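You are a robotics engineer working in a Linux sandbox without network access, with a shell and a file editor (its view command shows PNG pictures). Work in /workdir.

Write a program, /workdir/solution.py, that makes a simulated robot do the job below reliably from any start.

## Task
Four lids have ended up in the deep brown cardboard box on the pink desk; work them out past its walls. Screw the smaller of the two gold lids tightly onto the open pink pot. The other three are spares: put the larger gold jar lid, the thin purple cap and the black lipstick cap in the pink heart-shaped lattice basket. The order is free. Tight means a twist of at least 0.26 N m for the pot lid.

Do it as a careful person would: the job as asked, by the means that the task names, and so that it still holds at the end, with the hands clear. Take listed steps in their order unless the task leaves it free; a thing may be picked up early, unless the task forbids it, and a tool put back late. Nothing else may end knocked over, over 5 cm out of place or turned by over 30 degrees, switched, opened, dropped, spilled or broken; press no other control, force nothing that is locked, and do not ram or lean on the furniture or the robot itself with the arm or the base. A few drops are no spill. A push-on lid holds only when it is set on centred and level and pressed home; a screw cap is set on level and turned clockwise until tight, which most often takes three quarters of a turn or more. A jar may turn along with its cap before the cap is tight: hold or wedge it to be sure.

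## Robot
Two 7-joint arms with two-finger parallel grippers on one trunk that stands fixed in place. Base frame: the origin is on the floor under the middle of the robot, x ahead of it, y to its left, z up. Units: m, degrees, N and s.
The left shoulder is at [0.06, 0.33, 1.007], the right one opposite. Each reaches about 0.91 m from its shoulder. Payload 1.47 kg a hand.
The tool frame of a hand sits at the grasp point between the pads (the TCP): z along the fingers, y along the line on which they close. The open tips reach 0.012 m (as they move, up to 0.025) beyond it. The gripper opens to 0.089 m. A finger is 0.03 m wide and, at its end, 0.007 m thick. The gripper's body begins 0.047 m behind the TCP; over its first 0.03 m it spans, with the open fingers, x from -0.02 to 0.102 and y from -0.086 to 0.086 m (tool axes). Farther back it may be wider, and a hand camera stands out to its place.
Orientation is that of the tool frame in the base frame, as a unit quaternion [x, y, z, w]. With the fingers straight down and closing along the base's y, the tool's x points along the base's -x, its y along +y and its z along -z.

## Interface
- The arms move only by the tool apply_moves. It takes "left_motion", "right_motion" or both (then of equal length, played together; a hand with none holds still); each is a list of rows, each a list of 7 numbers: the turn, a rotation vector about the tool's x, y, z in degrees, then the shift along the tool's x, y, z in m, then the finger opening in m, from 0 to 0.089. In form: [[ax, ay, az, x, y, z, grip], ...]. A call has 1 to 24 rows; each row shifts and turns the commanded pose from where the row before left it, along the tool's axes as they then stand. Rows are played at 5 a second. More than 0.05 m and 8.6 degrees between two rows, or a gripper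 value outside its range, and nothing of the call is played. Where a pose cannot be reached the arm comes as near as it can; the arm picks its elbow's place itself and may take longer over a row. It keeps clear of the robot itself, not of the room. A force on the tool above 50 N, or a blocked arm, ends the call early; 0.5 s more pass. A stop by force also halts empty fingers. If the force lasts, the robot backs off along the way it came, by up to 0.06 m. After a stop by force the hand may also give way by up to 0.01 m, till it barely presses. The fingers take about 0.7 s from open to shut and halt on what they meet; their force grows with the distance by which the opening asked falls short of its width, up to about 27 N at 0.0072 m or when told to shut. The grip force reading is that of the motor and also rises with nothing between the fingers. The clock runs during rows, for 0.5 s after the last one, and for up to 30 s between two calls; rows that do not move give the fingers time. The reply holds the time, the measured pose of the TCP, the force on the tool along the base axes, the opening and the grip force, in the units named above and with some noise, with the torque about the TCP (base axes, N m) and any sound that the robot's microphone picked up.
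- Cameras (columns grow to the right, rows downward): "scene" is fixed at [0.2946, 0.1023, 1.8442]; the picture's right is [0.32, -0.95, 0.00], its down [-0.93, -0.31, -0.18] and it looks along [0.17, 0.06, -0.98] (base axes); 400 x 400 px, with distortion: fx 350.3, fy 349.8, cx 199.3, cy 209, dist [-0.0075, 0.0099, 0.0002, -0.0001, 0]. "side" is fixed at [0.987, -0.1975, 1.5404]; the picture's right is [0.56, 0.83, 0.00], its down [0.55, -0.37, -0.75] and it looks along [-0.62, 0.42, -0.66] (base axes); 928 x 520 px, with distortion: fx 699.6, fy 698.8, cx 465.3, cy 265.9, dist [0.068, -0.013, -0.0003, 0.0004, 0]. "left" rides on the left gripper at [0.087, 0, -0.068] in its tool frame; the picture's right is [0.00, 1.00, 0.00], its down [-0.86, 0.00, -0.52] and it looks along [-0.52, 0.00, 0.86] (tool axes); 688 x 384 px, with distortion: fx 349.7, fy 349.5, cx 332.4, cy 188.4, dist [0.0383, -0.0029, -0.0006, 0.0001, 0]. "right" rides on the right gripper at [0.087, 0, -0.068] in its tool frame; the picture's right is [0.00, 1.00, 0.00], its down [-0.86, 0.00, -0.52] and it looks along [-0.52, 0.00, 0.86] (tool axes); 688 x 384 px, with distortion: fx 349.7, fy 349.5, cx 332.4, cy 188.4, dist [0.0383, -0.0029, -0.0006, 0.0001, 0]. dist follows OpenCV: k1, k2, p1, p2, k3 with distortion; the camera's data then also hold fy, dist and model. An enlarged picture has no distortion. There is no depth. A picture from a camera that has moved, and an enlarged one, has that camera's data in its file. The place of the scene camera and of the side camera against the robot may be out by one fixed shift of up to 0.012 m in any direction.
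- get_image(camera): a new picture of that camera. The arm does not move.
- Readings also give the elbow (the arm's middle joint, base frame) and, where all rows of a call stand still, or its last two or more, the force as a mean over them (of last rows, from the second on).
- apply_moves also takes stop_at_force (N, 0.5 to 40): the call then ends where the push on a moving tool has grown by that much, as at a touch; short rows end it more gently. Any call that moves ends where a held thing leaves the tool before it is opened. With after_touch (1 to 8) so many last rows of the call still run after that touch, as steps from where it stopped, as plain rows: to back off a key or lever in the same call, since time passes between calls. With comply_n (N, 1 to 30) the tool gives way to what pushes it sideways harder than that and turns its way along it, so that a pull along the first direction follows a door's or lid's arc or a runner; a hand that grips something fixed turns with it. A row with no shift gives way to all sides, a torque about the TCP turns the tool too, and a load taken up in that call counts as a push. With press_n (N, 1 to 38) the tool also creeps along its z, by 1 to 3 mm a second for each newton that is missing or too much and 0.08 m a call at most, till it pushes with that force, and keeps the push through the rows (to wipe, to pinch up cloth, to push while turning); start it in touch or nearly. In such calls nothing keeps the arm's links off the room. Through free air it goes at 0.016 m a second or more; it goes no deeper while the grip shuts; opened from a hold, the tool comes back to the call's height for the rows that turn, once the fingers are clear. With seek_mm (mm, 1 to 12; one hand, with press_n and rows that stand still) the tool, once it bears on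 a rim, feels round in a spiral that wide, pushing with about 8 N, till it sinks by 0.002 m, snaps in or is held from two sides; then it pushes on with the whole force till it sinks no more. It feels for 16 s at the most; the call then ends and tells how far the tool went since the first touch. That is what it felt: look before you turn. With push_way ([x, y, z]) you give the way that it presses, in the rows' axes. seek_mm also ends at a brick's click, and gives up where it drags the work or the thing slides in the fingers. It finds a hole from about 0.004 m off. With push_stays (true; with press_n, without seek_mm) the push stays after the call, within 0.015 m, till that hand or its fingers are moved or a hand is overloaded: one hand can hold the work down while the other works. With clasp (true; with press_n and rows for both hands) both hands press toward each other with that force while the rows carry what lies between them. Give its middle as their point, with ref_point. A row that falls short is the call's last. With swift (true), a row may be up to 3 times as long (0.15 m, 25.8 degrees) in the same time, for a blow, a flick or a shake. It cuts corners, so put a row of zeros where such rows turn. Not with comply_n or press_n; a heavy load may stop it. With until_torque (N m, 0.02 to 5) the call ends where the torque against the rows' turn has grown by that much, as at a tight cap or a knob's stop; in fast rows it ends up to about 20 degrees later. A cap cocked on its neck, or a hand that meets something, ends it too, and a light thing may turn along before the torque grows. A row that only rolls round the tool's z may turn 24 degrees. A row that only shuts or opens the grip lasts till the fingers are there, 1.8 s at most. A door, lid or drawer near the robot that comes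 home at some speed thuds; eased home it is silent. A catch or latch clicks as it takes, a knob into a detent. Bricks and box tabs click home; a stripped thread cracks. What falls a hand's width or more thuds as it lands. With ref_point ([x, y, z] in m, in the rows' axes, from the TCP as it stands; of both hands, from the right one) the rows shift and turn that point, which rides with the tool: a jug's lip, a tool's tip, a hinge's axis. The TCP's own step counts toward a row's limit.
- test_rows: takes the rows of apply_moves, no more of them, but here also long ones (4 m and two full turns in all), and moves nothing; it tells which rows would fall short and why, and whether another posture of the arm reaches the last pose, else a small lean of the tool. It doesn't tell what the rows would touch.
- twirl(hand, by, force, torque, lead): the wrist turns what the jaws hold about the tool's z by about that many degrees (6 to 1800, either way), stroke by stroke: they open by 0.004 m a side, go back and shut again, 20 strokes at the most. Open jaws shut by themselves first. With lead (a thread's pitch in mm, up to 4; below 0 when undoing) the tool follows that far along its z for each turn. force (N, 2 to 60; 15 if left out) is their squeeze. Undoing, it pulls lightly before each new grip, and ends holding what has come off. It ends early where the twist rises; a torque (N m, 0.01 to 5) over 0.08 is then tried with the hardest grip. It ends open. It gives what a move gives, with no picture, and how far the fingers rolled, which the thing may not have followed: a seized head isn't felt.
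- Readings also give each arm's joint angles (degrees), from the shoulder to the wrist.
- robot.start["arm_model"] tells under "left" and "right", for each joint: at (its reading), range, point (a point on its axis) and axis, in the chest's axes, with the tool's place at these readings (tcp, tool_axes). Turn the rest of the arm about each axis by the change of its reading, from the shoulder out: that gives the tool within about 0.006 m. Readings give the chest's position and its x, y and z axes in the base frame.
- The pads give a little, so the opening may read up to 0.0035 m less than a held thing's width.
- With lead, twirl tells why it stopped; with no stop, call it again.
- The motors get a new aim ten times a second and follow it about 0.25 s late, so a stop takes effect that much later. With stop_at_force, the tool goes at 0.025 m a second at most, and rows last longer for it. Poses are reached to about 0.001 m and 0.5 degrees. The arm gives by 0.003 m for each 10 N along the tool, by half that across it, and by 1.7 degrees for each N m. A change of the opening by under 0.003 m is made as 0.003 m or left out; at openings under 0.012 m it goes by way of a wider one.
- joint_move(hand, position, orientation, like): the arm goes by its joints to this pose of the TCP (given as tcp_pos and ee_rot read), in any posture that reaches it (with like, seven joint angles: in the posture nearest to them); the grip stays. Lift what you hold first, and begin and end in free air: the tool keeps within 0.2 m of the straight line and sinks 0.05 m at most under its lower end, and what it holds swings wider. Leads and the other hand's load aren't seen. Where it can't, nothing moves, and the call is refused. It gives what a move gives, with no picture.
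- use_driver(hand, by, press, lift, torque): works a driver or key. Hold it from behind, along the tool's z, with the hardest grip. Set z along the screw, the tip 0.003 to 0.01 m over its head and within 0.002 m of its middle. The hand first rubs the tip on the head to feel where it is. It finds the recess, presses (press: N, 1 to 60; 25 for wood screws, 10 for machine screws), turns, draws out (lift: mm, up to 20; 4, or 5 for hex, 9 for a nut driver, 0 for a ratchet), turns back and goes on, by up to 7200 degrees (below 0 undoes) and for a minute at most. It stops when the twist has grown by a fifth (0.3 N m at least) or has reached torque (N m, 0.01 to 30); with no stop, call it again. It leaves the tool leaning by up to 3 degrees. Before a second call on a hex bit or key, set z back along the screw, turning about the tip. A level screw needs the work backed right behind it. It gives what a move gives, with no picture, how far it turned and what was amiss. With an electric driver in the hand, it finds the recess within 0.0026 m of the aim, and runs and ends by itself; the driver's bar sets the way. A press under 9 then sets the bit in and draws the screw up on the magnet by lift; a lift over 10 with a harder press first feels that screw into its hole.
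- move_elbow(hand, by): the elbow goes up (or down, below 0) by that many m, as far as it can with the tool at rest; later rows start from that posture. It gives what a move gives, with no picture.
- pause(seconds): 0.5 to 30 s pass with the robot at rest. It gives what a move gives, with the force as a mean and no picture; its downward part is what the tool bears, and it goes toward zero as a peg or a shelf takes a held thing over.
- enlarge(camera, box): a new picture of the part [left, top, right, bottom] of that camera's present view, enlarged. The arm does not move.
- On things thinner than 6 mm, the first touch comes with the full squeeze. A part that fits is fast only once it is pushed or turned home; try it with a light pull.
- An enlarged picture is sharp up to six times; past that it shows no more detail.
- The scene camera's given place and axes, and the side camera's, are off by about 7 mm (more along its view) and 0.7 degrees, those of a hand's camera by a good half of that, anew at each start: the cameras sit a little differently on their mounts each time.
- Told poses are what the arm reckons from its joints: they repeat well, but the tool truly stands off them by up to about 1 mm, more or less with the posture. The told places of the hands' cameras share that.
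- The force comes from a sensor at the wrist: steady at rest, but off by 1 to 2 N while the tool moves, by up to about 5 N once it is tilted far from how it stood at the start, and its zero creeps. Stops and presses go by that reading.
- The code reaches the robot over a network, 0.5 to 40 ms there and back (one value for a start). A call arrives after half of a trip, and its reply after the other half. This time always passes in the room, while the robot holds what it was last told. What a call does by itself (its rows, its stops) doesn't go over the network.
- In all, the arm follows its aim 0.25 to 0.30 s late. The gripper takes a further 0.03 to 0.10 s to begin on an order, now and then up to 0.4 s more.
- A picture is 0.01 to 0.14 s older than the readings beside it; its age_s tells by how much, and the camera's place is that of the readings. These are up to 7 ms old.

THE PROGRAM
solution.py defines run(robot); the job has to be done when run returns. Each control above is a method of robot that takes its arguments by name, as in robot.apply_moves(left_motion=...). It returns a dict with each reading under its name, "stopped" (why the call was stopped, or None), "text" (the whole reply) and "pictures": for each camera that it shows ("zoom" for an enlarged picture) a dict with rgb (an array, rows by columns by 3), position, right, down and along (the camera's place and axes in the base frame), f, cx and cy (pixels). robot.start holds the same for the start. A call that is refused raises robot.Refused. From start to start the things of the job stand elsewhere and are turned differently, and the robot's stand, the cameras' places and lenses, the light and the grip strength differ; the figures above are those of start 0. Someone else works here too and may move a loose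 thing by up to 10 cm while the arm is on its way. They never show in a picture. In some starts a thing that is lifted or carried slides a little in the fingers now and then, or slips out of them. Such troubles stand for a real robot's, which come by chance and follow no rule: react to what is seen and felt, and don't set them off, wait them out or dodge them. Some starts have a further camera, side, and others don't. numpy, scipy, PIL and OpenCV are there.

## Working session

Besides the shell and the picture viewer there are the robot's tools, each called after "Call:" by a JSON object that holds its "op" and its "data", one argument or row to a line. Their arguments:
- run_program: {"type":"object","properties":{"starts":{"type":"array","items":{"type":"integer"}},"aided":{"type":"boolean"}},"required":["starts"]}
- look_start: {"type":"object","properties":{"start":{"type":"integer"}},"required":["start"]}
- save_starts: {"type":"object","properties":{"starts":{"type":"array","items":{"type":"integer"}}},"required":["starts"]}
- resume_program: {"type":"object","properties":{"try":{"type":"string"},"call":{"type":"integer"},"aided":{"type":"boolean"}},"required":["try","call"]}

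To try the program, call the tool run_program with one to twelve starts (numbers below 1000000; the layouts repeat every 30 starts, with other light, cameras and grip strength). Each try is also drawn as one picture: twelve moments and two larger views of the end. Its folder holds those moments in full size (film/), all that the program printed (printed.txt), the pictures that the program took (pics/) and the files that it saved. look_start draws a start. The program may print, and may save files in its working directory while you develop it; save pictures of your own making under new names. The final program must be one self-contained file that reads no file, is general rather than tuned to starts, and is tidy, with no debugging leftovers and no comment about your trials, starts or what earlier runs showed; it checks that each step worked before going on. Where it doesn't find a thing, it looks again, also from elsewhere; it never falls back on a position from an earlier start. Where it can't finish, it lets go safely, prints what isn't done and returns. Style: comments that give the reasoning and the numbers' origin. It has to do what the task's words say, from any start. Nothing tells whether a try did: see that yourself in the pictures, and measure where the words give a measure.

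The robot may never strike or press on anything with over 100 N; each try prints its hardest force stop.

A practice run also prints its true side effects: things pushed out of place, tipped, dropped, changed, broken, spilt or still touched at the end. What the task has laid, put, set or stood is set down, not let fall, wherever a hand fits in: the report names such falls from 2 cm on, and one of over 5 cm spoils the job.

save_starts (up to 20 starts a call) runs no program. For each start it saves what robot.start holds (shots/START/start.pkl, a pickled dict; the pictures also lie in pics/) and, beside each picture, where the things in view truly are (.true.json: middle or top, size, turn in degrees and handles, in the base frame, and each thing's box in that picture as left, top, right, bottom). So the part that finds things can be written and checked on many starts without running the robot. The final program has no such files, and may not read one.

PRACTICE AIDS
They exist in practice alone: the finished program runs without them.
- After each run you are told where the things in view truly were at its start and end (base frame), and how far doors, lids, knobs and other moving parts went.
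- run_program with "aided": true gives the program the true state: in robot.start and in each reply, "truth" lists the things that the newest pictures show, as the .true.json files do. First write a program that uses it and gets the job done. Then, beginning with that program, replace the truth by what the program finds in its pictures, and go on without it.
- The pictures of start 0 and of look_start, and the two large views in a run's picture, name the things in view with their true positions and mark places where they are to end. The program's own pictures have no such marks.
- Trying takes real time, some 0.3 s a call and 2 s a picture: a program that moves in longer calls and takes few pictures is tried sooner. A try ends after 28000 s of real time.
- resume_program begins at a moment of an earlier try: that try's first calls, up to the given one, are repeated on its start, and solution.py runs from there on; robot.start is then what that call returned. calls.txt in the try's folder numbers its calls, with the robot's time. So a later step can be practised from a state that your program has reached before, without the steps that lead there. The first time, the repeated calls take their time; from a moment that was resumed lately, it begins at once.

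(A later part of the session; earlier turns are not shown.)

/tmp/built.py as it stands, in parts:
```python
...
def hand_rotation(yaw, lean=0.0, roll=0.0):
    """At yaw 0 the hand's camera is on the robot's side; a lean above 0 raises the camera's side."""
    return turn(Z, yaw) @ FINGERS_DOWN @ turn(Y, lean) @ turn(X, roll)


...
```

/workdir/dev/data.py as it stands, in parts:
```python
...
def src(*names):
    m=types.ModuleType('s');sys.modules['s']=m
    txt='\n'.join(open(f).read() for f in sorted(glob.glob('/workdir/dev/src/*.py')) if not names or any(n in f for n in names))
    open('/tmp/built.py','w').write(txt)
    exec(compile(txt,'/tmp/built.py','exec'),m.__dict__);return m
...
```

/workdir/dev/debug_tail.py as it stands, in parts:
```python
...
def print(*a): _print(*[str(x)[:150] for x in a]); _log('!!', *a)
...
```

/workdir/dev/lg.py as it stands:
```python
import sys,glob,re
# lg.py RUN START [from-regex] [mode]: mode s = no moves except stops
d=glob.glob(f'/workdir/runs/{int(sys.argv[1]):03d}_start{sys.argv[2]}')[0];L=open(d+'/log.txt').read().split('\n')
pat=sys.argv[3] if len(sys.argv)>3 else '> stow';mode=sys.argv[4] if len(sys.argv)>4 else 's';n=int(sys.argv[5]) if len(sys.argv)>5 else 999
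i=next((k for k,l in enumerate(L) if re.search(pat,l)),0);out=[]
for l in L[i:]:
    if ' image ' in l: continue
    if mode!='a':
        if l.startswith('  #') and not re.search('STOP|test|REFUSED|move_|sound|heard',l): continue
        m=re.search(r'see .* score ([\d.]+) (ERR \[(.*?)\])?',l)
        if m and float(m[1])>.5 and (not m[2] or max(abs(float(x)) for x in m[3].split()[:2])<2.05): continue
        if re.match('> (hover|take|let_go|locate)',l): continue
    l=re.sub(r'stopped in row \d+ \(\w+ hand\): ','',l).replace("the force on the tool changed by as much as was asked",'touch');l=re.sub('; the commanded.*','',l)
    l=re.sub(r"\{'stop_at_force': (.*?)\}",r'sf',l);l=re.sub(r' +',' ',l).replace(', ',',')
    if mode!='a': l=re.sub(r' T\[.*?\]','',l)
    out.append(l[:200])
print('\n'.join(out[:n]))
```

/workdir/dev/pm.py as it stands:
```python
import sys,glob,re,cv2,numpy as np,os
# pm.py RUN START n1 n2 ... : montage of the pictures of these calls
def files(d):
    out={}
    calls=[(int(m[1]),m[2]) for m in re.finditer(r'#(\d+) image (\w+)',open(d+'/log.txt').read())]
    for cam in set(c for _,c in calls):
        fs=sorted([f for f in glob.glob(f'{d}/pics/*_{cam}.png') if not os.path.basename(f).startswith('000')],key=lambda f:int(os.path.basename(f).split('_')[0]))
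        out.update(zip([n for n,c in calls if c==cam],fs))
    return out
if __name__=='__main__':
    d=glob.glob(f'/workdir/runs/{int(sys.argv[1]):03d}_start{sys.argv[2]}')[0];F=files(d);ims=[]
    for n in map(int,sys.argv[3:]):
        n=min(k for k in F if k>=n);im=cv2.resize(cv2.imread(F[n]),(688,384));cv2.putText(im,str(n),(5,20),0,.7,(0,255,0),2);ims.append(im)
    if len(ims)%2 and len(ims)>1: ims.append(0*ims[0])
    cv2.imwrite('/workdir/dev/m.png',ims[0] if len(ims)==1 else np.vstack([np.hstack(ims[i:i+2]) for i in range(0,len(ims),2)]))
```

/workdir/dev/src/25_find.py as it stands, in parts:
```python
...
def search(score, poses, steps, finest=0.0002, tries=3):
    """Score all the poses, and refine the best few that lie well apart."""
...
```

```bash
cd /workdir; python3 dev/lg.py 19 22 '> seat_lid' a 48 | grep -v "see \|> hover\|> grip_lid\|> take" | cut -c1-215
```

```text
> seat_lid right
 plan_stroke [ 0.4056 -0.2418 0.8338] [339. 0. 0.] room 0.0120 290
 #52 t88.0 apply r n13 p[0.4053,-0.2414,0.9155] a[339. 0. 0.] F[0.0,0.6,-0.1] T[-0.1,0.01,0.0] w0.0608 g27.8 J7 -158.1 e[ 0.01 -0.27 1.29] H[-0.5 0.6 0.2]/0/0 
 #54 t89.5 apply r n4 p[0.406,-0.2377,0.8575] a[339. 0. 0.] F[-0.2,0.4,-0.1] T[-0.05,-0.02,0.0] w0.0608 g27.7 J7 -155.2 e[ 0.04 -0.28 1.3 ] H[-1. 0.1 0.2]/0/0 
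 #55 t91.5 apply r n12 sf p[0.4059,-0.2376,0.8417] a[339. 0. 0.] F[-0.2,0.5,-0.2] T[-0.08,-0.01,0.0] w0.0608 g28.5 J7 -153.8 e[ 0.06 -0.29 1.3 ] H[-1.1 0. 0.4]/0/0 STOP touch
 #56 t92.9 apply r n4 {'press_n': 4} p[0.4063,-0.2377,0.8361] a[339. -0. 0.] F[-1.0,0.3,2.6] T[-0.07,-0.09,0.0] w0.0608 g28.0 J7 -153.1 e[ 0.06 -0.29 1.3 ] H[-0.4 0.9 -0.2]/0/0 
 #57 t94.3 apply r n3 p[0.4062,-0.2378,0.8357] a[339. -0. 0.] F[-0.1,0.7,0.3] T[-0.1,0.0,0.0] w0.068 g0.0 J7 -153.1 e[ 0.06 -0.29 1.3 ] 
> run_down right
 plan_stroke [ 0.4064 -0.2377 0.8338] [340. 0. 0.] room 0.0120 290
 #58 t95.4 apply r n3 p[0.4061,-0.2379,0.8356] a[339. -0. 0.] F[0.0,0.6,0.3] T[-0.1,0.01,0.01] w0.068 g0.0 J7 -153.1 e[ 0.06 -0.29 1.3 ] 
 #59 t96.6 apply r n3 p[0.4062,-0.2377,0.8334] a[340. 0. -0.] F[0.0,0.6,0.0] T[-0.09,0.02,0.01] w0.068 g0.1 J7 -153.0 e[ 0.06 -0.29 1.3 ] 
 #60 t98.0 apply r n3 p[0.4061,-0.2377,0.8336] a[340. 0. -0.] F[0.0,0.6,0.2] T[-0.08,0.02,0.01] w0.0608 g27.6 J7 -153.1 e[ 0.06 -0.29 1.3 ] 
 #61 t99.0 apply r n2 {'press_n': 11} p[0.4065,-0.2376,0.8335] a[340. 0. -0.] F[-7.1,-0.7,15.7] T[-0.07,0.19,0.02] w0.0608 g28.6 J7 -152.8 e[ 0.06 -0.29 1.3 ] 
 #62 t107.9 apply r n24 {'press_n': 11,'until_torque': 0.06} p[0.4086,-0.2382,0.8308] a[100. 0. -0.] F[-1.9,-1.6,11.7] T[-0.1,0.05,0.06] w0.0608 g28.1 J7 75.1 e[ 0.05 -0.24 1.29] 
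 #63 t109.1 apply r n6 {'press_n': 11,'until_torque': 0.06} p[0.408,-0.2373,0.8308] a[84. 0. -0.] F[-0.6,0.7,1.0] T[-0.1,0.03,0.01] w0.0608 g28.0 J7 89.5 e[ 0.05 -0.23 1.29] STOP the torque grew by th
 #64 t110.5 apply r n3 p[0.4091,-0.237,0.8309] a[84. -0. -0.] F[-0.1,0.6,0.0] T[-0.09,0.0,0.0] w0.068 g0.1 J7 89.6 e[ 0.05 -0.23 1.29] 
 #65 t112.0 apply r n5 p[0.4082,-0.2373,0.9153] a[84. -0. -0.] F[-0.2,0.7,-0.1] T[-0.09,-0.01,0.0] w0.068 g0.1 J7 86.9 e[-0. -0.21 1.27] 
 #66 t113.4 apply r n3 p[0.4082,-0.2373,0.9153] a[84. -0. -0.] F[-0.2,0.6,-0.1] T[-0.09,-0.01,0.0] w0.0888 g0.0 J7 86.9 e[-0. -0.21 1.27] 
> tighten right
 plan_tightening [ 0.408 -0.2373 0.8308] [140. 0. 0.] room 0.0120 [(array([ 0.4138,-0.263 ,0.8493]),array([137.,-24.,-15.])),(array([ 0.405 ,-0.2351,0.8156]),array([108.,62.,-0.]))]
 #68 t118.5 apply r n15 p[0.4081,-0.2372,0.9148] a[140. 0. 0.] F[0.0,0.7,-0.1] T[-0.1,0.01,0.0] w0.0888 g0.1 J7 38.8 e[ 0.01 -0.26 1.29] 
 #70 t120.0 apply r n3 p[0.4081,-0.2372,0.9149] a[140. 0. 0.] F[0.0,0.7,-0.1] T[-0.11,0.01,0.01] w0.074 g0.1 J7 38.8 e[ 0.01 -0.26 1.29] 
 #71 t123.8 apply r n5 sf p[0.4086,-0.2371,0.8428] a[140. 0. 0.] F[0.1,0.8,-0.3] T[-0.11,0.03,0.01] w0.074 g0.0 J7 42.6 e[ 0.05 -0.28 1.3 ] 
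 #72 t126.2 apply r n9 sf p[0.4083,-0.2373,0.8313] a[140. 0. 0.] F[0.0,0.7,-0.1] T[-0.11,0.01,0.01] w0.074 g0.0 J7 43.9 e[ 0.06 -0.28 1.3 ] 
 #73 t127.8 apply r n3 p[0.4084,-0.2372,0.8316] a[140. 0. -0.] F[-1.2,0.6,2.8] T[-0.12,0.03,0.01] w0.0608 g28.2 J7 44.0 e[ 0.06 -0.28 1.3 ] 
 #74 t128.9 apply r n3 p[0.4085,-0.2372,0.8316] a[140. 0. -0.] F[-1.1,0.7,2.7] T[-0.12,0.02,0.01] w0.0608 g28.3 J7 44.0 e[ 0.06 -0.28 1.3 ] 
 #75 t130.3 apply l n3 p[0.3394,0.3299,1.1972] a[180. 0. 0.] F[-0.5,0.4,-0.2] T[-0.06,-0.08,0.01] w0.0728 g0.1 J7 -0.9 e[-0.05 0.33 1.28] 
 #77 t135.5 apply l n21 p[0.3642,-0.1098,0.8851] a[108. 62. 0.] F[0.0,0.3,-0.4] T[-0.07,-0.02,-0.01] w0.0728 g0.0 J7 -79.3 e[0.32 0.39 1.14] 
 #78 t136.7 apply r n3 p[0.4076,-0.2377,0.8457] a[140. 0. -0.] F[-0.1,0.7,-1.7] T[-0.11,-0.01,0.0] w0.0608 g27.9 J7 42.1 e[ 0.05 -0.27 1.3 ] H[-0.6 -0.1 -0.6]/0/0 
 #79 t138.4 apply r n6 p[0.4145,-0.2636,0.8491] a[137. -24. -15.] F[-0.1,0.9,-1.6] T[-0.1,0.0,0.03] w0.0608 g28.0 J7 13.2 e[ 0.1 -0.33 1.3 ] H[-0.4 -0.3 0. ]/28/28 
 #80 t140.2 apply l n6 p[0.3924,-0.1931,0.839] a[108. 62. -0.] F[0.1,0.0,-0.8] T[-0.1,-0.03,-0.02] w0.0728 g0.1 J7 -81.8 e[0.35 0.3 1.09] 
 #81 t141.6 apply l n4 sf p[0.3967,-0.207,0.8341] a[107. 62. -0.] F[0.2,0.2,-0.9] T[-0.11,-0.03,-0.02] w0.0728 g0.0 J7 -99.2 e[0.35 0.3 1.04] STOP the arm was blocked (upper arm on something outside)
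 #82 t142.9 apply l n3 p[0.3964,-0.2077,0.8351] a[107. 62. -0.] F[0.1,0.1,-0.5] T[-0.09,-0.04,-0.01] w0.0728 g0.1 J7 -99.1 e[0.36 0.3 1.04] 
 #83 t144.5 apply l n5 p[0.3729,-0.1331,0.8703] a[108. 62. -0.] F[0.1,0.4,-0.8] T[-0.13,-0.04,-0.04] w0.0728 g0.1 J7 -97.7 e[0.35 0.37 1.06] 
!! pot: the arm was blocked (upper arm on something outside)
> make_safe 
 #84 t145.8 apply l n4 p[0.3737,-0.1334,0.9155] a[108. 62. 0.] F[-0.2,0.0,-0.7] T[-0.07,-0.05,0.02] w0.0728 g0.1 J7 -98.0 e[0.34 0.38 1.1 ] 
 #85 t147.2 apply l n3 p[0.3737,-0.1334,0.9155] a[108. 62. 0.] F[-0.1,0.1,-0.6] T[-0.07,-0.04,0.01] w0.0888 g0.1 J7 -98.0 e[0.34 0.38 1.1 ] 
> put_back right
 #86 t149.0 apply r n6 p[0.4083,-0.2364,0.8495] a[140. 0. -0.] F[-0.2,0.6,-1.6] T[-0.09,-0.02,0.01] w0.0608 g27.4 J7 42.6 e[ 0.05 -0.28 1.3 ] H[-0.2 -0.1 0.2]/0/0 
 #87 t150.2 apply r n3 sf p[0.4078,-0.2379,0.8438] a[140. 0. -0.] F[-0.3,0.6,-1.6] T[-0.09,-0.04,0.01] w0.0608 g27.4 J7 42.8 e[ 0.05 -0.28 1.3 ] H[-0.8 -0.1 -0.5]/0/0 
```

View /workdir/runs/019_start22/film.png

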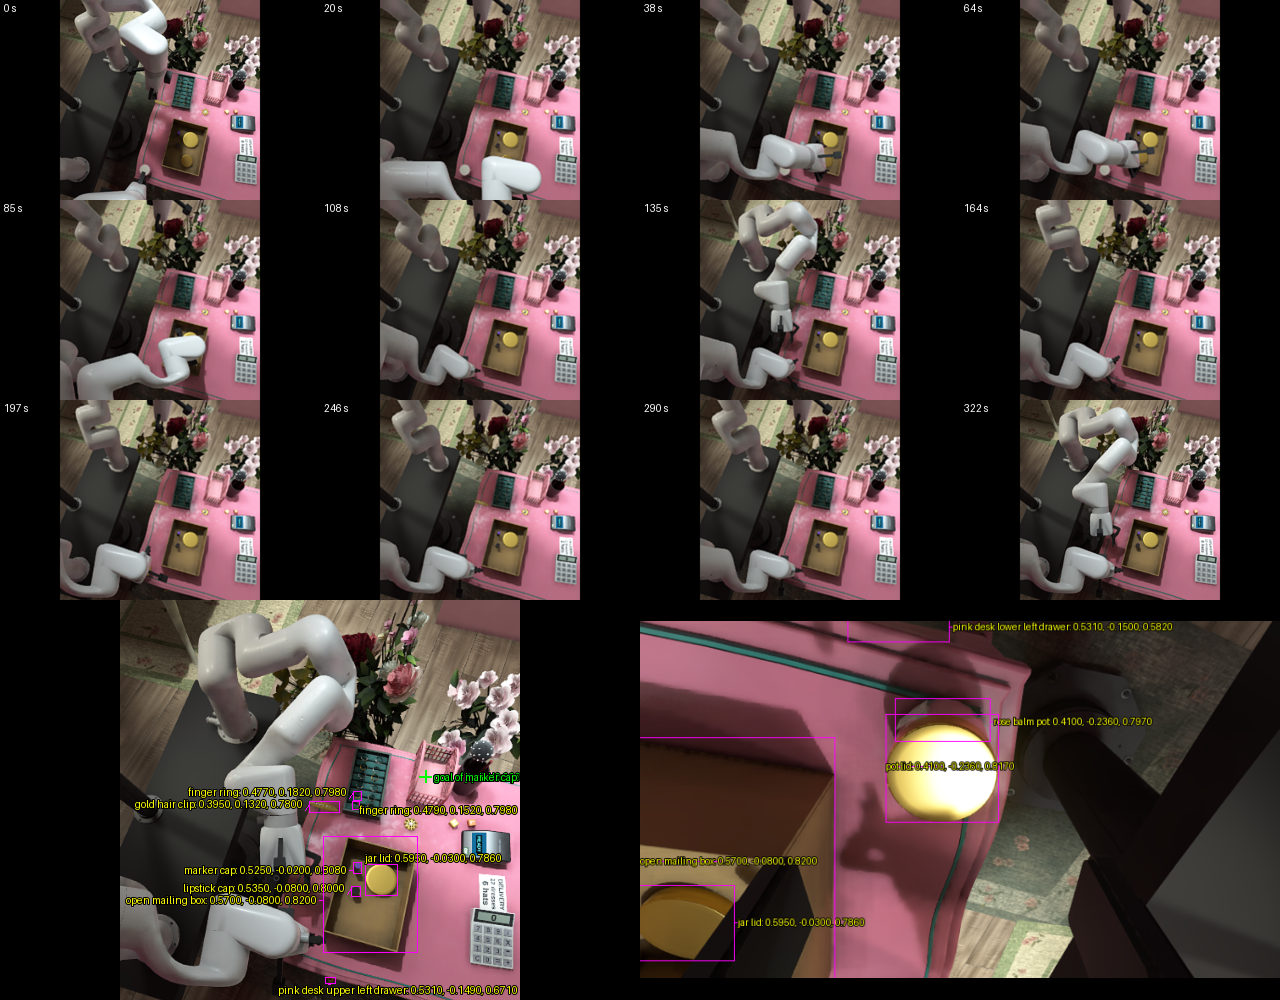

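```bash
cd /workdir && python3 dev/lg.py 19 1 '> stow lipstick' s 62 | grep -v "see box\|see pot\|plan_grasp" | cut -c1-180
```

```text
mode full
 mount (array([ 0.0022,-0.0028,-0.0027,0.0118,0.0022,0.0009]),640)
 #25 t34.1 move_ l n0 {'by': 0.15} p[0.4735,0.1753,1.0289] a[160. 31. -0.] F[0.5,-1.1,1.2] w0.089 g0.0 J7 18.0 e[0. 0.43 1.28] 
 mount (array([-0.0002,-0.0011,0.0012,-0.0065,0.0034,-0.0022]),222)
 level 0.7739 [ 0.6195 -0.0296 0.8189]
> stow jar lid
 see basket [ 0.7116 0.3369 0.7739 180.125 0. ] score 0.42 ERR [ -1.4 -0.1 -62.1] tilt 0 yaw -90.0
> pick left jar lid 
> slide left jar lid 
 plan_shift [ 0.0114 -0.0138 0. ]
 plan_slide [0.6386 0.0202 0.8161] [185. 0. 0.] room 0.0120 [ 0.0158 -0.0191 0. ]
 #65 t87.1 apply l n12 sf p[0.6385,0.0198,0.817] a[185. -0. -0.] F[0.1,0.0,1.0] w0.0 g16.9 J7 22.3 e[0.25 0.17 1.16] STOP touch
 level +0.0009 -> 0.7747
 #78 t110.1 apply l n11 sf p[0.6592,0.005,0.7973] a[200. 32. 0.] F[0.7,-0.2,2.1] w0.089 g0.6 J7 62.7 e[0.2 0.12 1.16] STOP touch
 level -0.0001 -> 0.7746
 plan_stowing [0.7013 0.3488 0.833 ] [359. -1. 11.] room 0.0031 None
 see basket [0.7121 0.337 0.7746 0.125 0. ] score 0.38 ERR [ -0.9 -0. -61.4] tilt 0 yaw -90.0
 #88 t132.8 apply l n19 sf p[0.703,0.3483,0.828] a[359. -1. 11.] F[-0.1,0.3,1.6] w0.0816 g23.3 J7 160.8 e[0.29 0.2 1.14] H[ 1.3 0.5 -0.2]/35/35 STOP touch
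 see basket [ 0.7112 0.3382 0.7746 180.75 0. ] score 0.45 ERR [ -0.8 0.2 -61.4] tilt 0 yaw -89.0
> stow lipstick cap
> pick left lipstick cap 
 plan_stowing [0.7217 0.3018 0.8315] [ 9. 1. -2.] room 0.0040 None
 see basket [0.7111 0.3378 0.7746 0.875 0. ] score 0.41 ERR [ -0.9 -0.3 -61.4] tilt 0 yaw -89.0
 #112 t180.2 apply l n19 sf p[0.7228,0.3012,0.8317] a[ 9. 1. -2.] F[0.0,0.2,0.6] w0.0218 g22.6 J7 168.9 e[0.31 0.22 1.13] H[ 1.9 0.4 -0.6]/3/3 STOP touch
 #116 test left row 2,3 (row 2: the arm is stretched; short by 0.002 m and 7.0 degrees; another posture of the arm reaches the last pose)
 #117 test left row 2,3 (row 2: the arm is stretched; short by 0.002 m and 13.0 degrees; another posture of the arm reaches the last pose)
 #118 test left row 2,3,7 (row 2: the arm is stretched; short by 0.003 m and 12.0 degrees; another posture of the arm reaches the last pose)
 #119 test left row 2,3 (row 2: the arm is stretched; short by 0.006 m and 14.0 degrees; another posture of the arm reaches the last pose)
 #120 test left row 2,3 (row 2: the arm is stretched; short by 0.009 m and 18.0 degrees; another posture of the arm reaches the last pose)
 #121 test left row 3 (row 3: the arm is stretched; short by 0.011 m and 40.0 degrees; another posture of the arm reaches the last pose)
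 see lipstick cap [ 0.8488 0.184 0.7856 99. 90. ] score 0.79 ERR [ 127.8 -114. -14.4] tilt 0 yaw 98.0
 see lipstick cap [ 0.8446 0.1837 0.7856 96.75 90. ] score 0.69 ERR [ 123.6 -114.3 -14.4] tilt 0 yaw 98.0
!! put the lipstick cap in the basket: the lipstick cap is not in the basket
> make_safe 
> stow lipstick cap
 see lipstick cap [ 0.8446 0.1837 0.7856 97. 90. ] score 0.71 ERR [ 123.6 -114.3 -14.4] tilt 0 yaw 98.0
> pick left lipstick cap 
 #131 test left row 5 (row 5: the arm is stretched; short by 0.073 m and 0.0 degrees; no clear posture reaches the last pose from here; it does with the tool turned by [3.0,-2
!! put the lipstick cap in the basket: the left arm cannot take up the planned pose
> make_safe 
> stow lipstick cap
 see lipstick cap [ 0.8448 0.1838 0.7856 97. 90. ] score 0.71 ERR [ 123.8 -114.2 -14.4] tilt 0 yaw 98.0
> pick left lipstick cap 
 #135 test left row 2,3,4,5,6 (row 2: the arm is stretched; short by 0.003 m and 8.0 degrees; no clear posture reaches the last pose from here; it does with the tool turned
!! put the lipstick cap in the basket: the left arm cannot take up the planned pose
> make_safe 
!! NOT DONE: put the lipstick cap in the basket
> stow purple cap
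> pick left purple cap 
```

```bash
cd /workdir && python3 dev/lg.py 19 1 '> twist' a 200 | grep "apply r n3 p" | sed -n '1,75p' | awk '{print $1,$(NF>0?7:1),$8,$9,$10,$11,$12}' | sed -n '1,14p;24,30p;66,75p' | cut -c1-140;  grep -A12 "> run_down" runs/019_start1/log.txt | grep "press_n" | cut -c1-230;  grep -A30 "> twist" runs/019_start5/log.txt | head -8 | cut -c1-150
```

```text
#279 a[113. -28. -5.] F[0.3,0.1,-2.9] T[-0.17,-0.03,0.04] w0.0602
#280 a[110. -28. -3.] F[-0.6,1.0,-1.4] T[-0.08,0.05,0.1] w0.0602
#281 a[106. -28. -1.] F[0.0,0.9,-1.4] T[-0.09,0.02,0.04] w0.0602
#282 a[103. -28. 1.] F[0.7,0.6,-3.7] T[-0.21,0.02,0.08] w0.0602
#283 a[ 99. -28. 3.] F[1.4,0.5,-4.1] T[-0.17,0.03,0.06]
#284 a[ 95. -27. 5.] F[0.9,0.3,-3.9] T[-0.12,0.06,0.08]
#285 a[ 92. -27. 6.] F[1.2,0.2,-3.9] T[-0.11,0.05,0.06]
#286 a[ 88. -27. 8.] F[1.0,0.2,-4.1] T[-0.16,-0.02,0.05]
#287 a[ 85. -26. 10.] F[1.4,-0.2,-3.8] T[-0.07,0.02,0.06]
#288 a[ 81. -25. 12.] F[1.6,0.0,-3.8] T[-0.13,0.05,0.06]
#289 a[ 81. -25. 12.] F[0.0,0.5,0.2] T[-0.11,0.0,-0.02]
#291 a[117. -27. -6.] F[-0.8,-0.4,0.3] T[-0.06,0.02,-0.01] w0.0608
#292 a[114. -28. -4.] F[-0.4,-0.1,-0.1] T[-0.13,-0.03,0.05] w0.0608
#293 a[110. -28. -2.] F[-0.6,-0.2,0.4] T[-0.06,0.02,0.04] w0.0608
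#304 a[117. -27. -6.] F[-1.2,-0.6,0.6] T[-0.1,-0.02,-0.02] w0.0608
#305 a[113. -28. -4.] F[-1.3,-1.1,0.4] T[-0.06,-0.04,0.02] w0.0608
#306 a[110. -28. -3.] F[-0.7,-0.4,-0.3] T[-0.11,-0.06,0.03] w0.0608
#307 a[106. -28. -1.] F[-1.0,-0.6,0.2] T[-0.06,-0.05,0.01] w0.0608
#308 a[103. -28. 1.] F[-0.9,-0.5,0.1] T[0.0,-0.01,0.01] w0.0608
#309 a[ 99. -28. 3.] F[-0.5,-0.1,-0.2] T[-0.01,-0.09,-0.02]
#310 a[ 96. -28. 5.] F[-0.3,0.1,0.1] T[-0.05,-0.03,0.01]
#349 a[ 96. -28. 5.] F[-0.4,0.1,0.2] T[-0.04,-0.05,0.0]
#350 a[ 92. -27. 7.] F[-0.2,-0.3,0.0] T[-0.01,0.01,0.05]
#351 a[ 89. -27. 9.] F[0.1,0.2,0.1] T[-0.05,-0.04,0.02]
#352 a[ 85. -26. 10.] F[-0.3,0.3,0.0] T[-0.04,-0.05,0.05]
#353 a[ 81. -25. 12.] F[-0.2,0.1,0.3] T[-0.04,-0.12,0.11]
#359 a[79. -0. -0.] F[-0.1,0.3,0.8] T[-0.06,-0.02,-0.01] w0.0678
#361 a[79. -0. -0.] F[0.0,0.3,0.3] T[-0.07,0.0,-0.01] w0.089
#367 a[218. 31. -0.] F[-0.3,0.4,0.1] T[-0.07,-0.04,-0.06] w0.089
#371 a[ 3. -0. 0.] F[-0.3,0.4,0.5] T[-0.07,-0.05,-0.02]
#373 a[ 3. -0. 0.] F[-0.3,0.5,0.3] T[-0.09,-0.04,-0.02]
  #257 t429.2 apply r n2 {'press_n': 11} p[0.4419, -0.032, 0.8315] a[3. 0. 0.] F[-6.2, -3.4, 15.5] T[-0.2, 0.11, -0.05] w0.0608 g23.1 J7 -133.1 e[ 0.19 -0.3   1.27]   
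  #258 t430.1 apply r n24 {'press_n': 11, 'until_torque': 0.06} p[0.4418, -0.0319, 0.8315] a[359.   0.   0.] F[-0.8, -0.1, 1.1] T[-0.14, 0.01, -0.02] w0.0608 g23.0 J7 -129.3 e[ 0.19 -0.3   1.27]  STOP stopped in row 2 (right hand)
  #377 t607.1 apply r n2 {'press_n': 11} p[0.4411, -0.0312, 0.8331] a[ 3. -0.  0.] F[-5.1, -3.0, 13.8] T[-0.26, 0.07, -0.02] w0.0608 g22.7 J7 -147.0 e[ 0.15 -0.25  1.28]   
> twist  right 
  #136 t224.7 apply r n3  p[0.4658, 0.0152, 0.8484] a[142. -18. -22.] F[-2.7, -0.7, -1.7] T[-0.05, -0.03, 0.25] w0.0603 g28.0 J7 37.0 e[ 0.18 -0.28  1
  #137 t225.8 apply r n3  p[0.4661, 0.0155, 0.8486] a[138. -20. -20.] F[-2.6, -0.4, -2.0] T[-0.08, -0.08, 0.2] w0.0603 g28.6 J7 41.0 e[ 0.18 -0.28  1.
  #138 t227.0 apply r n3  p[0.4666, 0.0158, 0.8484] a[133. -21. -19.] F[-2.8, 0.0, -1.4] T[-0.03, 0.0, 0.07] w0.0603 g27.6 J7 45.6 e[ 0.18 -0.28  1.28
  #139 t228.1 apply r n3  p[0.4664, 0.0155, 0.8486] a[130. -22. -17.] F[-2.8, 0.5, -2.1] T[-0.08, -0.01, 0.05] w0.0603 g27.7 J7 48.9 e[ 0.18 -0.28  1.
  #140 t229.2 apply r n3  p[0.4664, 0.0155, 0.8486] a[126. -24. -16.] F[-2.7, 0.8, -2.0] T[-0.02, 0.01, 0.05] w0.0603 g27.9 J7 53.2 e[ 0.18 -0.28  1.2
  #141 t230.4 apply r n3  p[0.4665, 0.0157, 0.8482] a[122. -24. -14.] F[-2.7, 0.9, -1.5] T[0.01, 0.03, 0.06] w0.0603 g27.1 J7 56.7 e[ 0.18 -0.28  1.28
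  #142 t231.5 apply r n3  p[0.4668, 0.0157, 0.8482] a[118. -25. -12.] F[-2.7, 1.3, -1.4] T[0.0, -0.04, 0.04] w0.0603 g27.9 J7 61.0 e[ 0.18 -0.28  1.28
```

```bash
cd /workdir && cat > dev/tw.py <<'E'
import sys,re,glob,numpy as np
sys.path.insert(0,'/workdir/dev')
from data import src
S=src('00','10')
d=glob.glob(f'/workdir/runs/{int(sys.argv[1]):03d}_start{sys.argv[2]}')[0];mode=None
for l in open(d+'/log.txt'):
    if l.startswith('> ') and l.split()[1] in('twist','run_down','tighten','put_back','seat_lid','make_safe'): mode=l.split()[1];print('\n'+mode,end=': ')
    m=re.search(r'#(\d+) t\S+ apply (\w) n(\d+) (\{.*\})? p\[(.*?)\] a\[(.*?)\] F\[(.*?)\] T\[(.*?)\] w(\S+)',l)
    if not m: continue
    f=lambda s:np.array(s.replace(',',' ').split(),float)
    p,a,F,T=map(f,m.group(5,6,7,8));ax=-S.hand_rotation(*a)[:,2]
    if mode=='twist': print(f"{T@ax:.2f}" if float(m[9])<.063 else '|',end=' ')
    if mode in('run_down','seat_lid') and m[4]: print(f"[#{m[1]} n{m[3]} z{p[2]:.4f} yaw{a[0]:.0f} F{F.tolist()} Tz{T[2]}{' STOP' if 'STOP' in l else ''}]",end=' ')
E
for s in 1 5 9; do python3 dev/tw.py 19 $s; echo; echo ----; done | cut -c1-1100
```

```text
make_safe: 
make_safe: 
make_safe: 
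make_safe: 
put_back: 
make_safe: 
put_back: 
make_safe: 
put_back: 
seat_lid: [#251 n12 z0.8360 yaw3 F[0.0, 0.5, 0.5] Tz-0.02 STOP] [#252 n4 z0.8359 yaw3 F[-1.7, -0.3, 4.4] Tz-0.06] 
run_down: [#257 n2 z0.8315 yaw3 F[-6.2, -3.4, 15.5] Tz-0.05] [#258 n24 z0.8315 yaw359 F[-0.8, -0.1, 1.1] Tz-0.02 STOP] 
tighten: 
twist: 0.00 0.05 0.01 0.04 0.04 0.05 0.04 0.08 0.06 0.07 | | -0.03 0.02 0.02 0.02 0.03 0.02 0.05 0.07 0.03 0.06 0.04 | | -0.04 0.02 0.03 0.02 0.01 0.02 0.02 0.04 0.06 0.05 0.05 | | -0.03 0.02 0.03 0.03 0.01 0.05 0.04 -0.00 0.05 0.04 0.07 | | -0.06 0.03 0.02 0.04 0.01 0.03 0.04 0.01 0.05 0.06 0.06 | | -0.03 0.04 0.03 0.03 0.02 0.06 0.03 0.04 0.04 0.07 0.15 | | 
put_back: 
make_safe: 
run_down: [#374 n5 z0.8458 yaw3 F[-0.5, 0.2, 0.6] Tz-0.01] [#375 n8 z0.8331 yaw3 F[-0.1, 0.5, 0.5] Tz0.0] [#377 n2 z0.8331 yaw3 F[-5.1, -3.0, 13.8] Tz-0.02] [#378 n24 z0.8333 yaw360 F[-0.5, -0.1, 1.1] Tz-0.01 STOP] 
tighten: 
twist: 0.19 0.26 0.34 0.42 | | 
put_back: 
----

seat_lid: [#54 n12 z0.8425 yaw226 F[0.2, 0.1, 0.6] Tz0.0 STOP] [#55 n4 z0.8424 yaw227 F[0.3, 0.9, 3.1] Tz-0.02] [#58 n9 z0.8420 yaw226 F[0.0, -0.2, 0.1] Tz0.0 STOP] [#59 n4 z0.8417 yaw226 F[0.2, 0.1, 3.6] Tz-0.01] [#62 n9 z0.8418 yaw227 F[0.0, -0.1, 0.8] Tz0.0 STOP] [#63 n4 z0.8416 yaw227 F[-0.4, -0.4, 3.5] Tz-0.01] [#66 n9 z0.8358 yaw227 F[0.2, 0.0, 0.5] Tz0.0 STOP] [#67 n4 z0.8357 yaw227 F[-0.9, -1.5, 4.1] Tz0.04] 
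run_down: [#74 n2 z0.8336 yaw227 F[-3.8, -4.4, 12.8] Tz0.0] [#75 n12 z0.8334 yaw203 F[0.1, -0.2, 0.2] Tz0.01 STOP] 
tighten: 
make_safe: 
put_back: 
run_down: [#107 n5 z0.8454 yaw227 F[0.0, -0.1, 0.3] Tz0.0] [#108 n9 z0.8335 yaw227 F[0.2, 0.1, 0.2] Tz0.0] [#110 n2 z0.8336 yaw227 F[-3.9, -4.2, 12.5] Tz0.02] [#111 n12 z0.8324 yaw117 F[-1.0, -2.4, 9.8] Tz0.04] [#115 n2 z0.8264 yaw227 F[-4.0, -3.9, 12.2] Tz0.0] [#116 n12 z0.8261 yaw209 F[-0.5, 0.5, 0.5] Tz0.0 STOP] 
tighten: 
twist: 0.19 0.14 0.05 0.01 0.03 0.05 0.05 0.17 0.21 0.15 | | -0.04 0.29 | | 
put_back: 
----

seat_lid: [#53 n12 z0.8413 yaw208 F[-0.1, -0.1, 0.1] Tz-0.01 STOP] [#54 n4 z0.8408 yaw208 F[0.0, -0.2, 3.1] Tz-0.01] 
run_down: [#61 n2 z0.8320 yaw208 F[-3.3, -0.8, 9.6] Tz-0.04] [#62 n7 z0.8313 yaw199 F[-0.4, -0.1, 0.1] Tz-0.01 STOP] 
tighten: 
make_safe: 
put_back: 
run_down: [#100 n5 z0.8458 yaw208 F[-0.1, 0.1, 0.2] Tz-0.01] [#101 n9 z0.8339 yaw208 F[0.0, 0.3, 0.0] Tz-0.01] [#103 n2 z0.8338 yaw208 F[-3.8, -3.9, 13.3] Tz-0.01] [#104 n7 z0.8337 yaw172 F[-0.1, 0.2, 0.2] Tz-0.03 STOP] 
tighten: 
make_safe: 
put_back: 
run_down: [#143 n5 z0.8456 yaw208 F[0.0, 0.1, 0.1] Tz-0.01] [#144 n8 z0.8338 yaw208 F[0.0, 0.2, 0.3] Tz-0.01] [#146 n2 z0.8341 yaw208 F[-4.4, -4.1, 12.7] Tz-0.01] [#147 n6 z0.8337 yaw178 F[0.1, -0.4, 0.3] Tz-0.01 STOP] 
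tighten: 
make_safe: 
put_back: 
----
```

```bash
cd /workdir && python3 dev/lg.py 19 5 '#110 ' a 10 | grep "#" | cut -c1-170; python3 dev/lg.py 19 1 '#252 ' a 10 | grep "#" | cut -c1-170;python3 dev/lg.py 19 9 '#53 ' a 14 | grep "#" | cut -c1-190; python3 dev/pm.py 19 1 126 128
```

```text
 #110 t173.9 apply r n2 {'press_n': 11} p[0.4669,0.0401,0.8336] a[227. 0. 0.] F[-3.9,-4.2,12.5] T[-0.1,0.23,0.02] w0.0607 g27.8 J7 -0.5 e[ 0.2 -0.23 1.25] 
 #111 t178.8 apply r n12 {'press_n': 11,'until_torque': 0.06} p[0.4684,0.0403,0.8324] a[117. 0. -0.] F[-1.0,-2.4,9.8] T[-0.13,0.22,0.04] w0.0607 g27.8 J7 102.8 e[ 0.18 -0
 #112 t180.6 apply r n3 p[0.4683,0.0402,0.8325] a[117. 0. 0.] F[0.2,0.1,0.2] T[-0.01,0.03,0.0] w0.0681 g0.0 J7 102.8 e[ 0.18 -0.21 1.25] 
 #113 t184.3 apply r n16 p[0.466,0.0402,0.826] a[227. 0. -0.] F[0.2,0.2,0.0] T[-0.02,0.03,0.0] w0.0681 g0.2 J7 0.1 e[ 0.2 -0.23 1.25] 
 #114 t185.6 apply r n3 p[0.4661,0.0402,0.8262] a[227. 0. -0.] F[-0.1,0.0,0.3] T[0.0,-0.02,0.0] w0.0607 g28.1 J7 0.1 e[ 0.2 -0.23 1.25] 
 #115 t186.6 apply r n2 {'press_n': 11} p[0.4666,0.0407,0.8264] a[227. 0. -0.] F[-4.0,-3.9,12.2] T[-0.12,0.12,0.0] w0.0607 g27.8 J7 0.1 e[ 0.2 -0.23 1.25] 
 #116 t187.7 apply r n12 {'press_n': 11,'until_torque': 0.06} p[0.4687,0.0415,0.8261] a[209. 1. -0.] F[-0.5,0.5,0.5] T[-0.03,0.02,0.0] w0.0607 g27.9 J7 17.0 e[ 0.2 -0.23 
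 #117 t189.1 apply r n3 p[0.4687,0.0415,0.8261] a[209. 1. -0.] F[0.2,0.1,0.2] T[-0.01,0.03,0.0] w0.0677 g0.1 J7 17.0 e[ 0.2 -0.23 1.25] 
 #118 t190.6 apply r n5 p[0.4687,0.0417,0.9152] a[209. 1. -0.] F[0.1,0.0,0.2] T[0.0,0.02,0.0] w0.0677 g0.0 J7 15.8 e[ 0.17 -0.25 1.27] 
 #252 t422.9 apply r n4 {'press_n': 4} p[0.4414,-0.0323,0.8359] a[ 3. -0. -0.] F[-1.7,-0.3,4.4] T[-0.3,0.01,-0.06] w0.0608 g22.4 J7 -133.8 e[ 0.18 -0.3 1.27] H[ 0.6 -0.7 
 #253 t424.6 apply r n3 p[0.4414,-0.0323,0.8359] a[ 3. -0. -0.] F[-0.1,0.6,0.0] T[-0.11,-0.02,-0.02] w0.0678 g0.0 J7 -133.8 e[ 0.18 -0.3 1.27] 
 #254 t425.8 apply r n3 p[0.4414,-0.0323,0.8359] a[ 3. -0. -0.] F[-0.2,0.7,-0.1] T[-0.13,-0.02,-0.02] w0.0678 g0.1 J7 -133.8 e[ 0.18 -0.3 1.27] 
 #255 t426.9 apply r n3 p[0.4415,-0.0323,0.8316] a[3. 0. 0.] F[-0.3,0.7,0.3] T[-0.13,-0.05,-0.03] w0.0678 g0.0 J7 -133.5 e[ 0.19 -0.3 1.27] 
 #256 t428.3 apply r n3 p[0.4415,-0.0322,0.8317] a[3. 0. 0.] F[-0.1,0.9,0.3] T[-0.15,-0.04,-0.03] w0.0608 g23.3 J7 -133.5 e[ 0.19 -0.3 1.27] 
 #257 t429.2 apply r n2 {'press_n': 11} p[0.4419,-0.032,0.8315] a[3. 0. 0.] F[-6.2,-3.4,15.5] T[-0.2,0.11,-0.05] w0.0608 g23.1 J7 -133.1 e[ 0.19 -0.3 1.27] 
 #258 t430.1 apply r n24 {'press_n': 11,'until_torque': 0.06} p[0.4418,-0.0319,0.8315] a[359. 0. 0.] F[-0.8,-0.1,1.1] T[-0.14,0.01,-0.02] w0.0608 g23.0 J7 -129.3 e[ 0.19 
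 #53 t89.1 apply r n12 sf p[0.3773,-0.0363,0.8413] a[208. -0. 0.] F[-0.1,-0.1,0.1] T[0.01,-0.02,-0.01] w0.0605 g25.9 J7 21.4 e[ 0.13 -0.3 1.29] H[ 1.2 -0. -0.7]/1/1 STOP touch
 #54 t90.4 apply r n4 {'press_n': 4} p[0.3777,-0.036,0.8408] a[208. -0. 0.] F[0.0,-0.2,3.1] T[0.06,0.07,-0.01] w0.0605 g26.0 J7 21.5 e[ 0.13 -0.3 1.29] H[ 1.6 0.6 -0.2]/2/1 
 #55 t91.5 apply r n3 p[0.3775,-0.0366,0.8429] a[208. 0. -0.] F[0.0,0.0,-0.4] T[0.0,0.0,-0.01] w0.0605 g25.5 J7 20.2 e[ 0.13 -0.3 1.29] H[ 2. 0.2 -0.1]/2/1 
 #56 t92.7 apply r n3 p[0.3782,-0.0362,0.8414] a[208. -0. -0.] F[-0.1,-0.4,-0.3] T[0.06,-0.02,-0.01] w0.0605 g25.9 J7 21.0 e[ 0.13 -0.3 1.29] H[ 1.4 0.2 -0.7]/3/0 
 #57 t94.0 apply r n3 p[0.3782,-0.0362,0.8414] a[208. -0. -0.] F[0.0,-0.2,0.0] T[0.03,-0.01,-0.01] w0.068 g0.0 J7 21.0 e[ 0.13 -0.3 1.29] 
 #58 t95.1 apply r n3 p[0.3782,-0.0363,0.8414] a[208. -0. -0.] F[-0.3,-0.1,0.2] T[0.02,-0.05,-0.01] w0.068 g0.0 J7 21.0 e[ 0.13 -0.3 1.29] 
 #59 t96.3 apply r n3 p[0.3771,-0.0359,0.8339] a[208. 0. -0.] F[0.1,0.0,0.1] T[0.01,0.0,-0.01] w0.068 g0.0 J7 22.1 e[ 0.14 -0.3 1.29] 
 #60 t97.6 apply r n3 p[0.3771,-0.0358,0.8341] a[208. 0. -0.] F[0.0,-0.3,0.4] T[0.04,-0.01,-0.01] w0.0608 g27.8 J7 22.1 e[ 0.14 -0.3 1.29] 
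 #61 t98.5 apply r n2 {'press_n': 11} p[0.3775,-0.0343,0.832] a[208. 0. -0.] F[-3.3,-0.8,9.6] T[-0.04,-0.12,-0.04] w0.0605 g27.5 J7 23.0 e[ 0.14 -0.3 1.29] 
 #62 t99.5 apply r n7 {'press_n': 11,'until_torque': 0.06} p[0.3782,-0.0331,0.8313] a[199. 1. 0.] F[-0.4,-0.1,0.1] T[0.02,-0.02,-0.01] w0.0605 g26.6 J7 32.4 e[ 0.14 -0.3 1.29] STOP the torqu
 #63 t100.9 apply r n3 p[0.3782,-0.0331,0.8313] a[198. 1. 0.] F[0.0,-0.5,0.2] T[0.07,-0.01,-0.01] w0.068 g0.0 J7 32.5 e[ 0.14 -0.3 1.29] 
```

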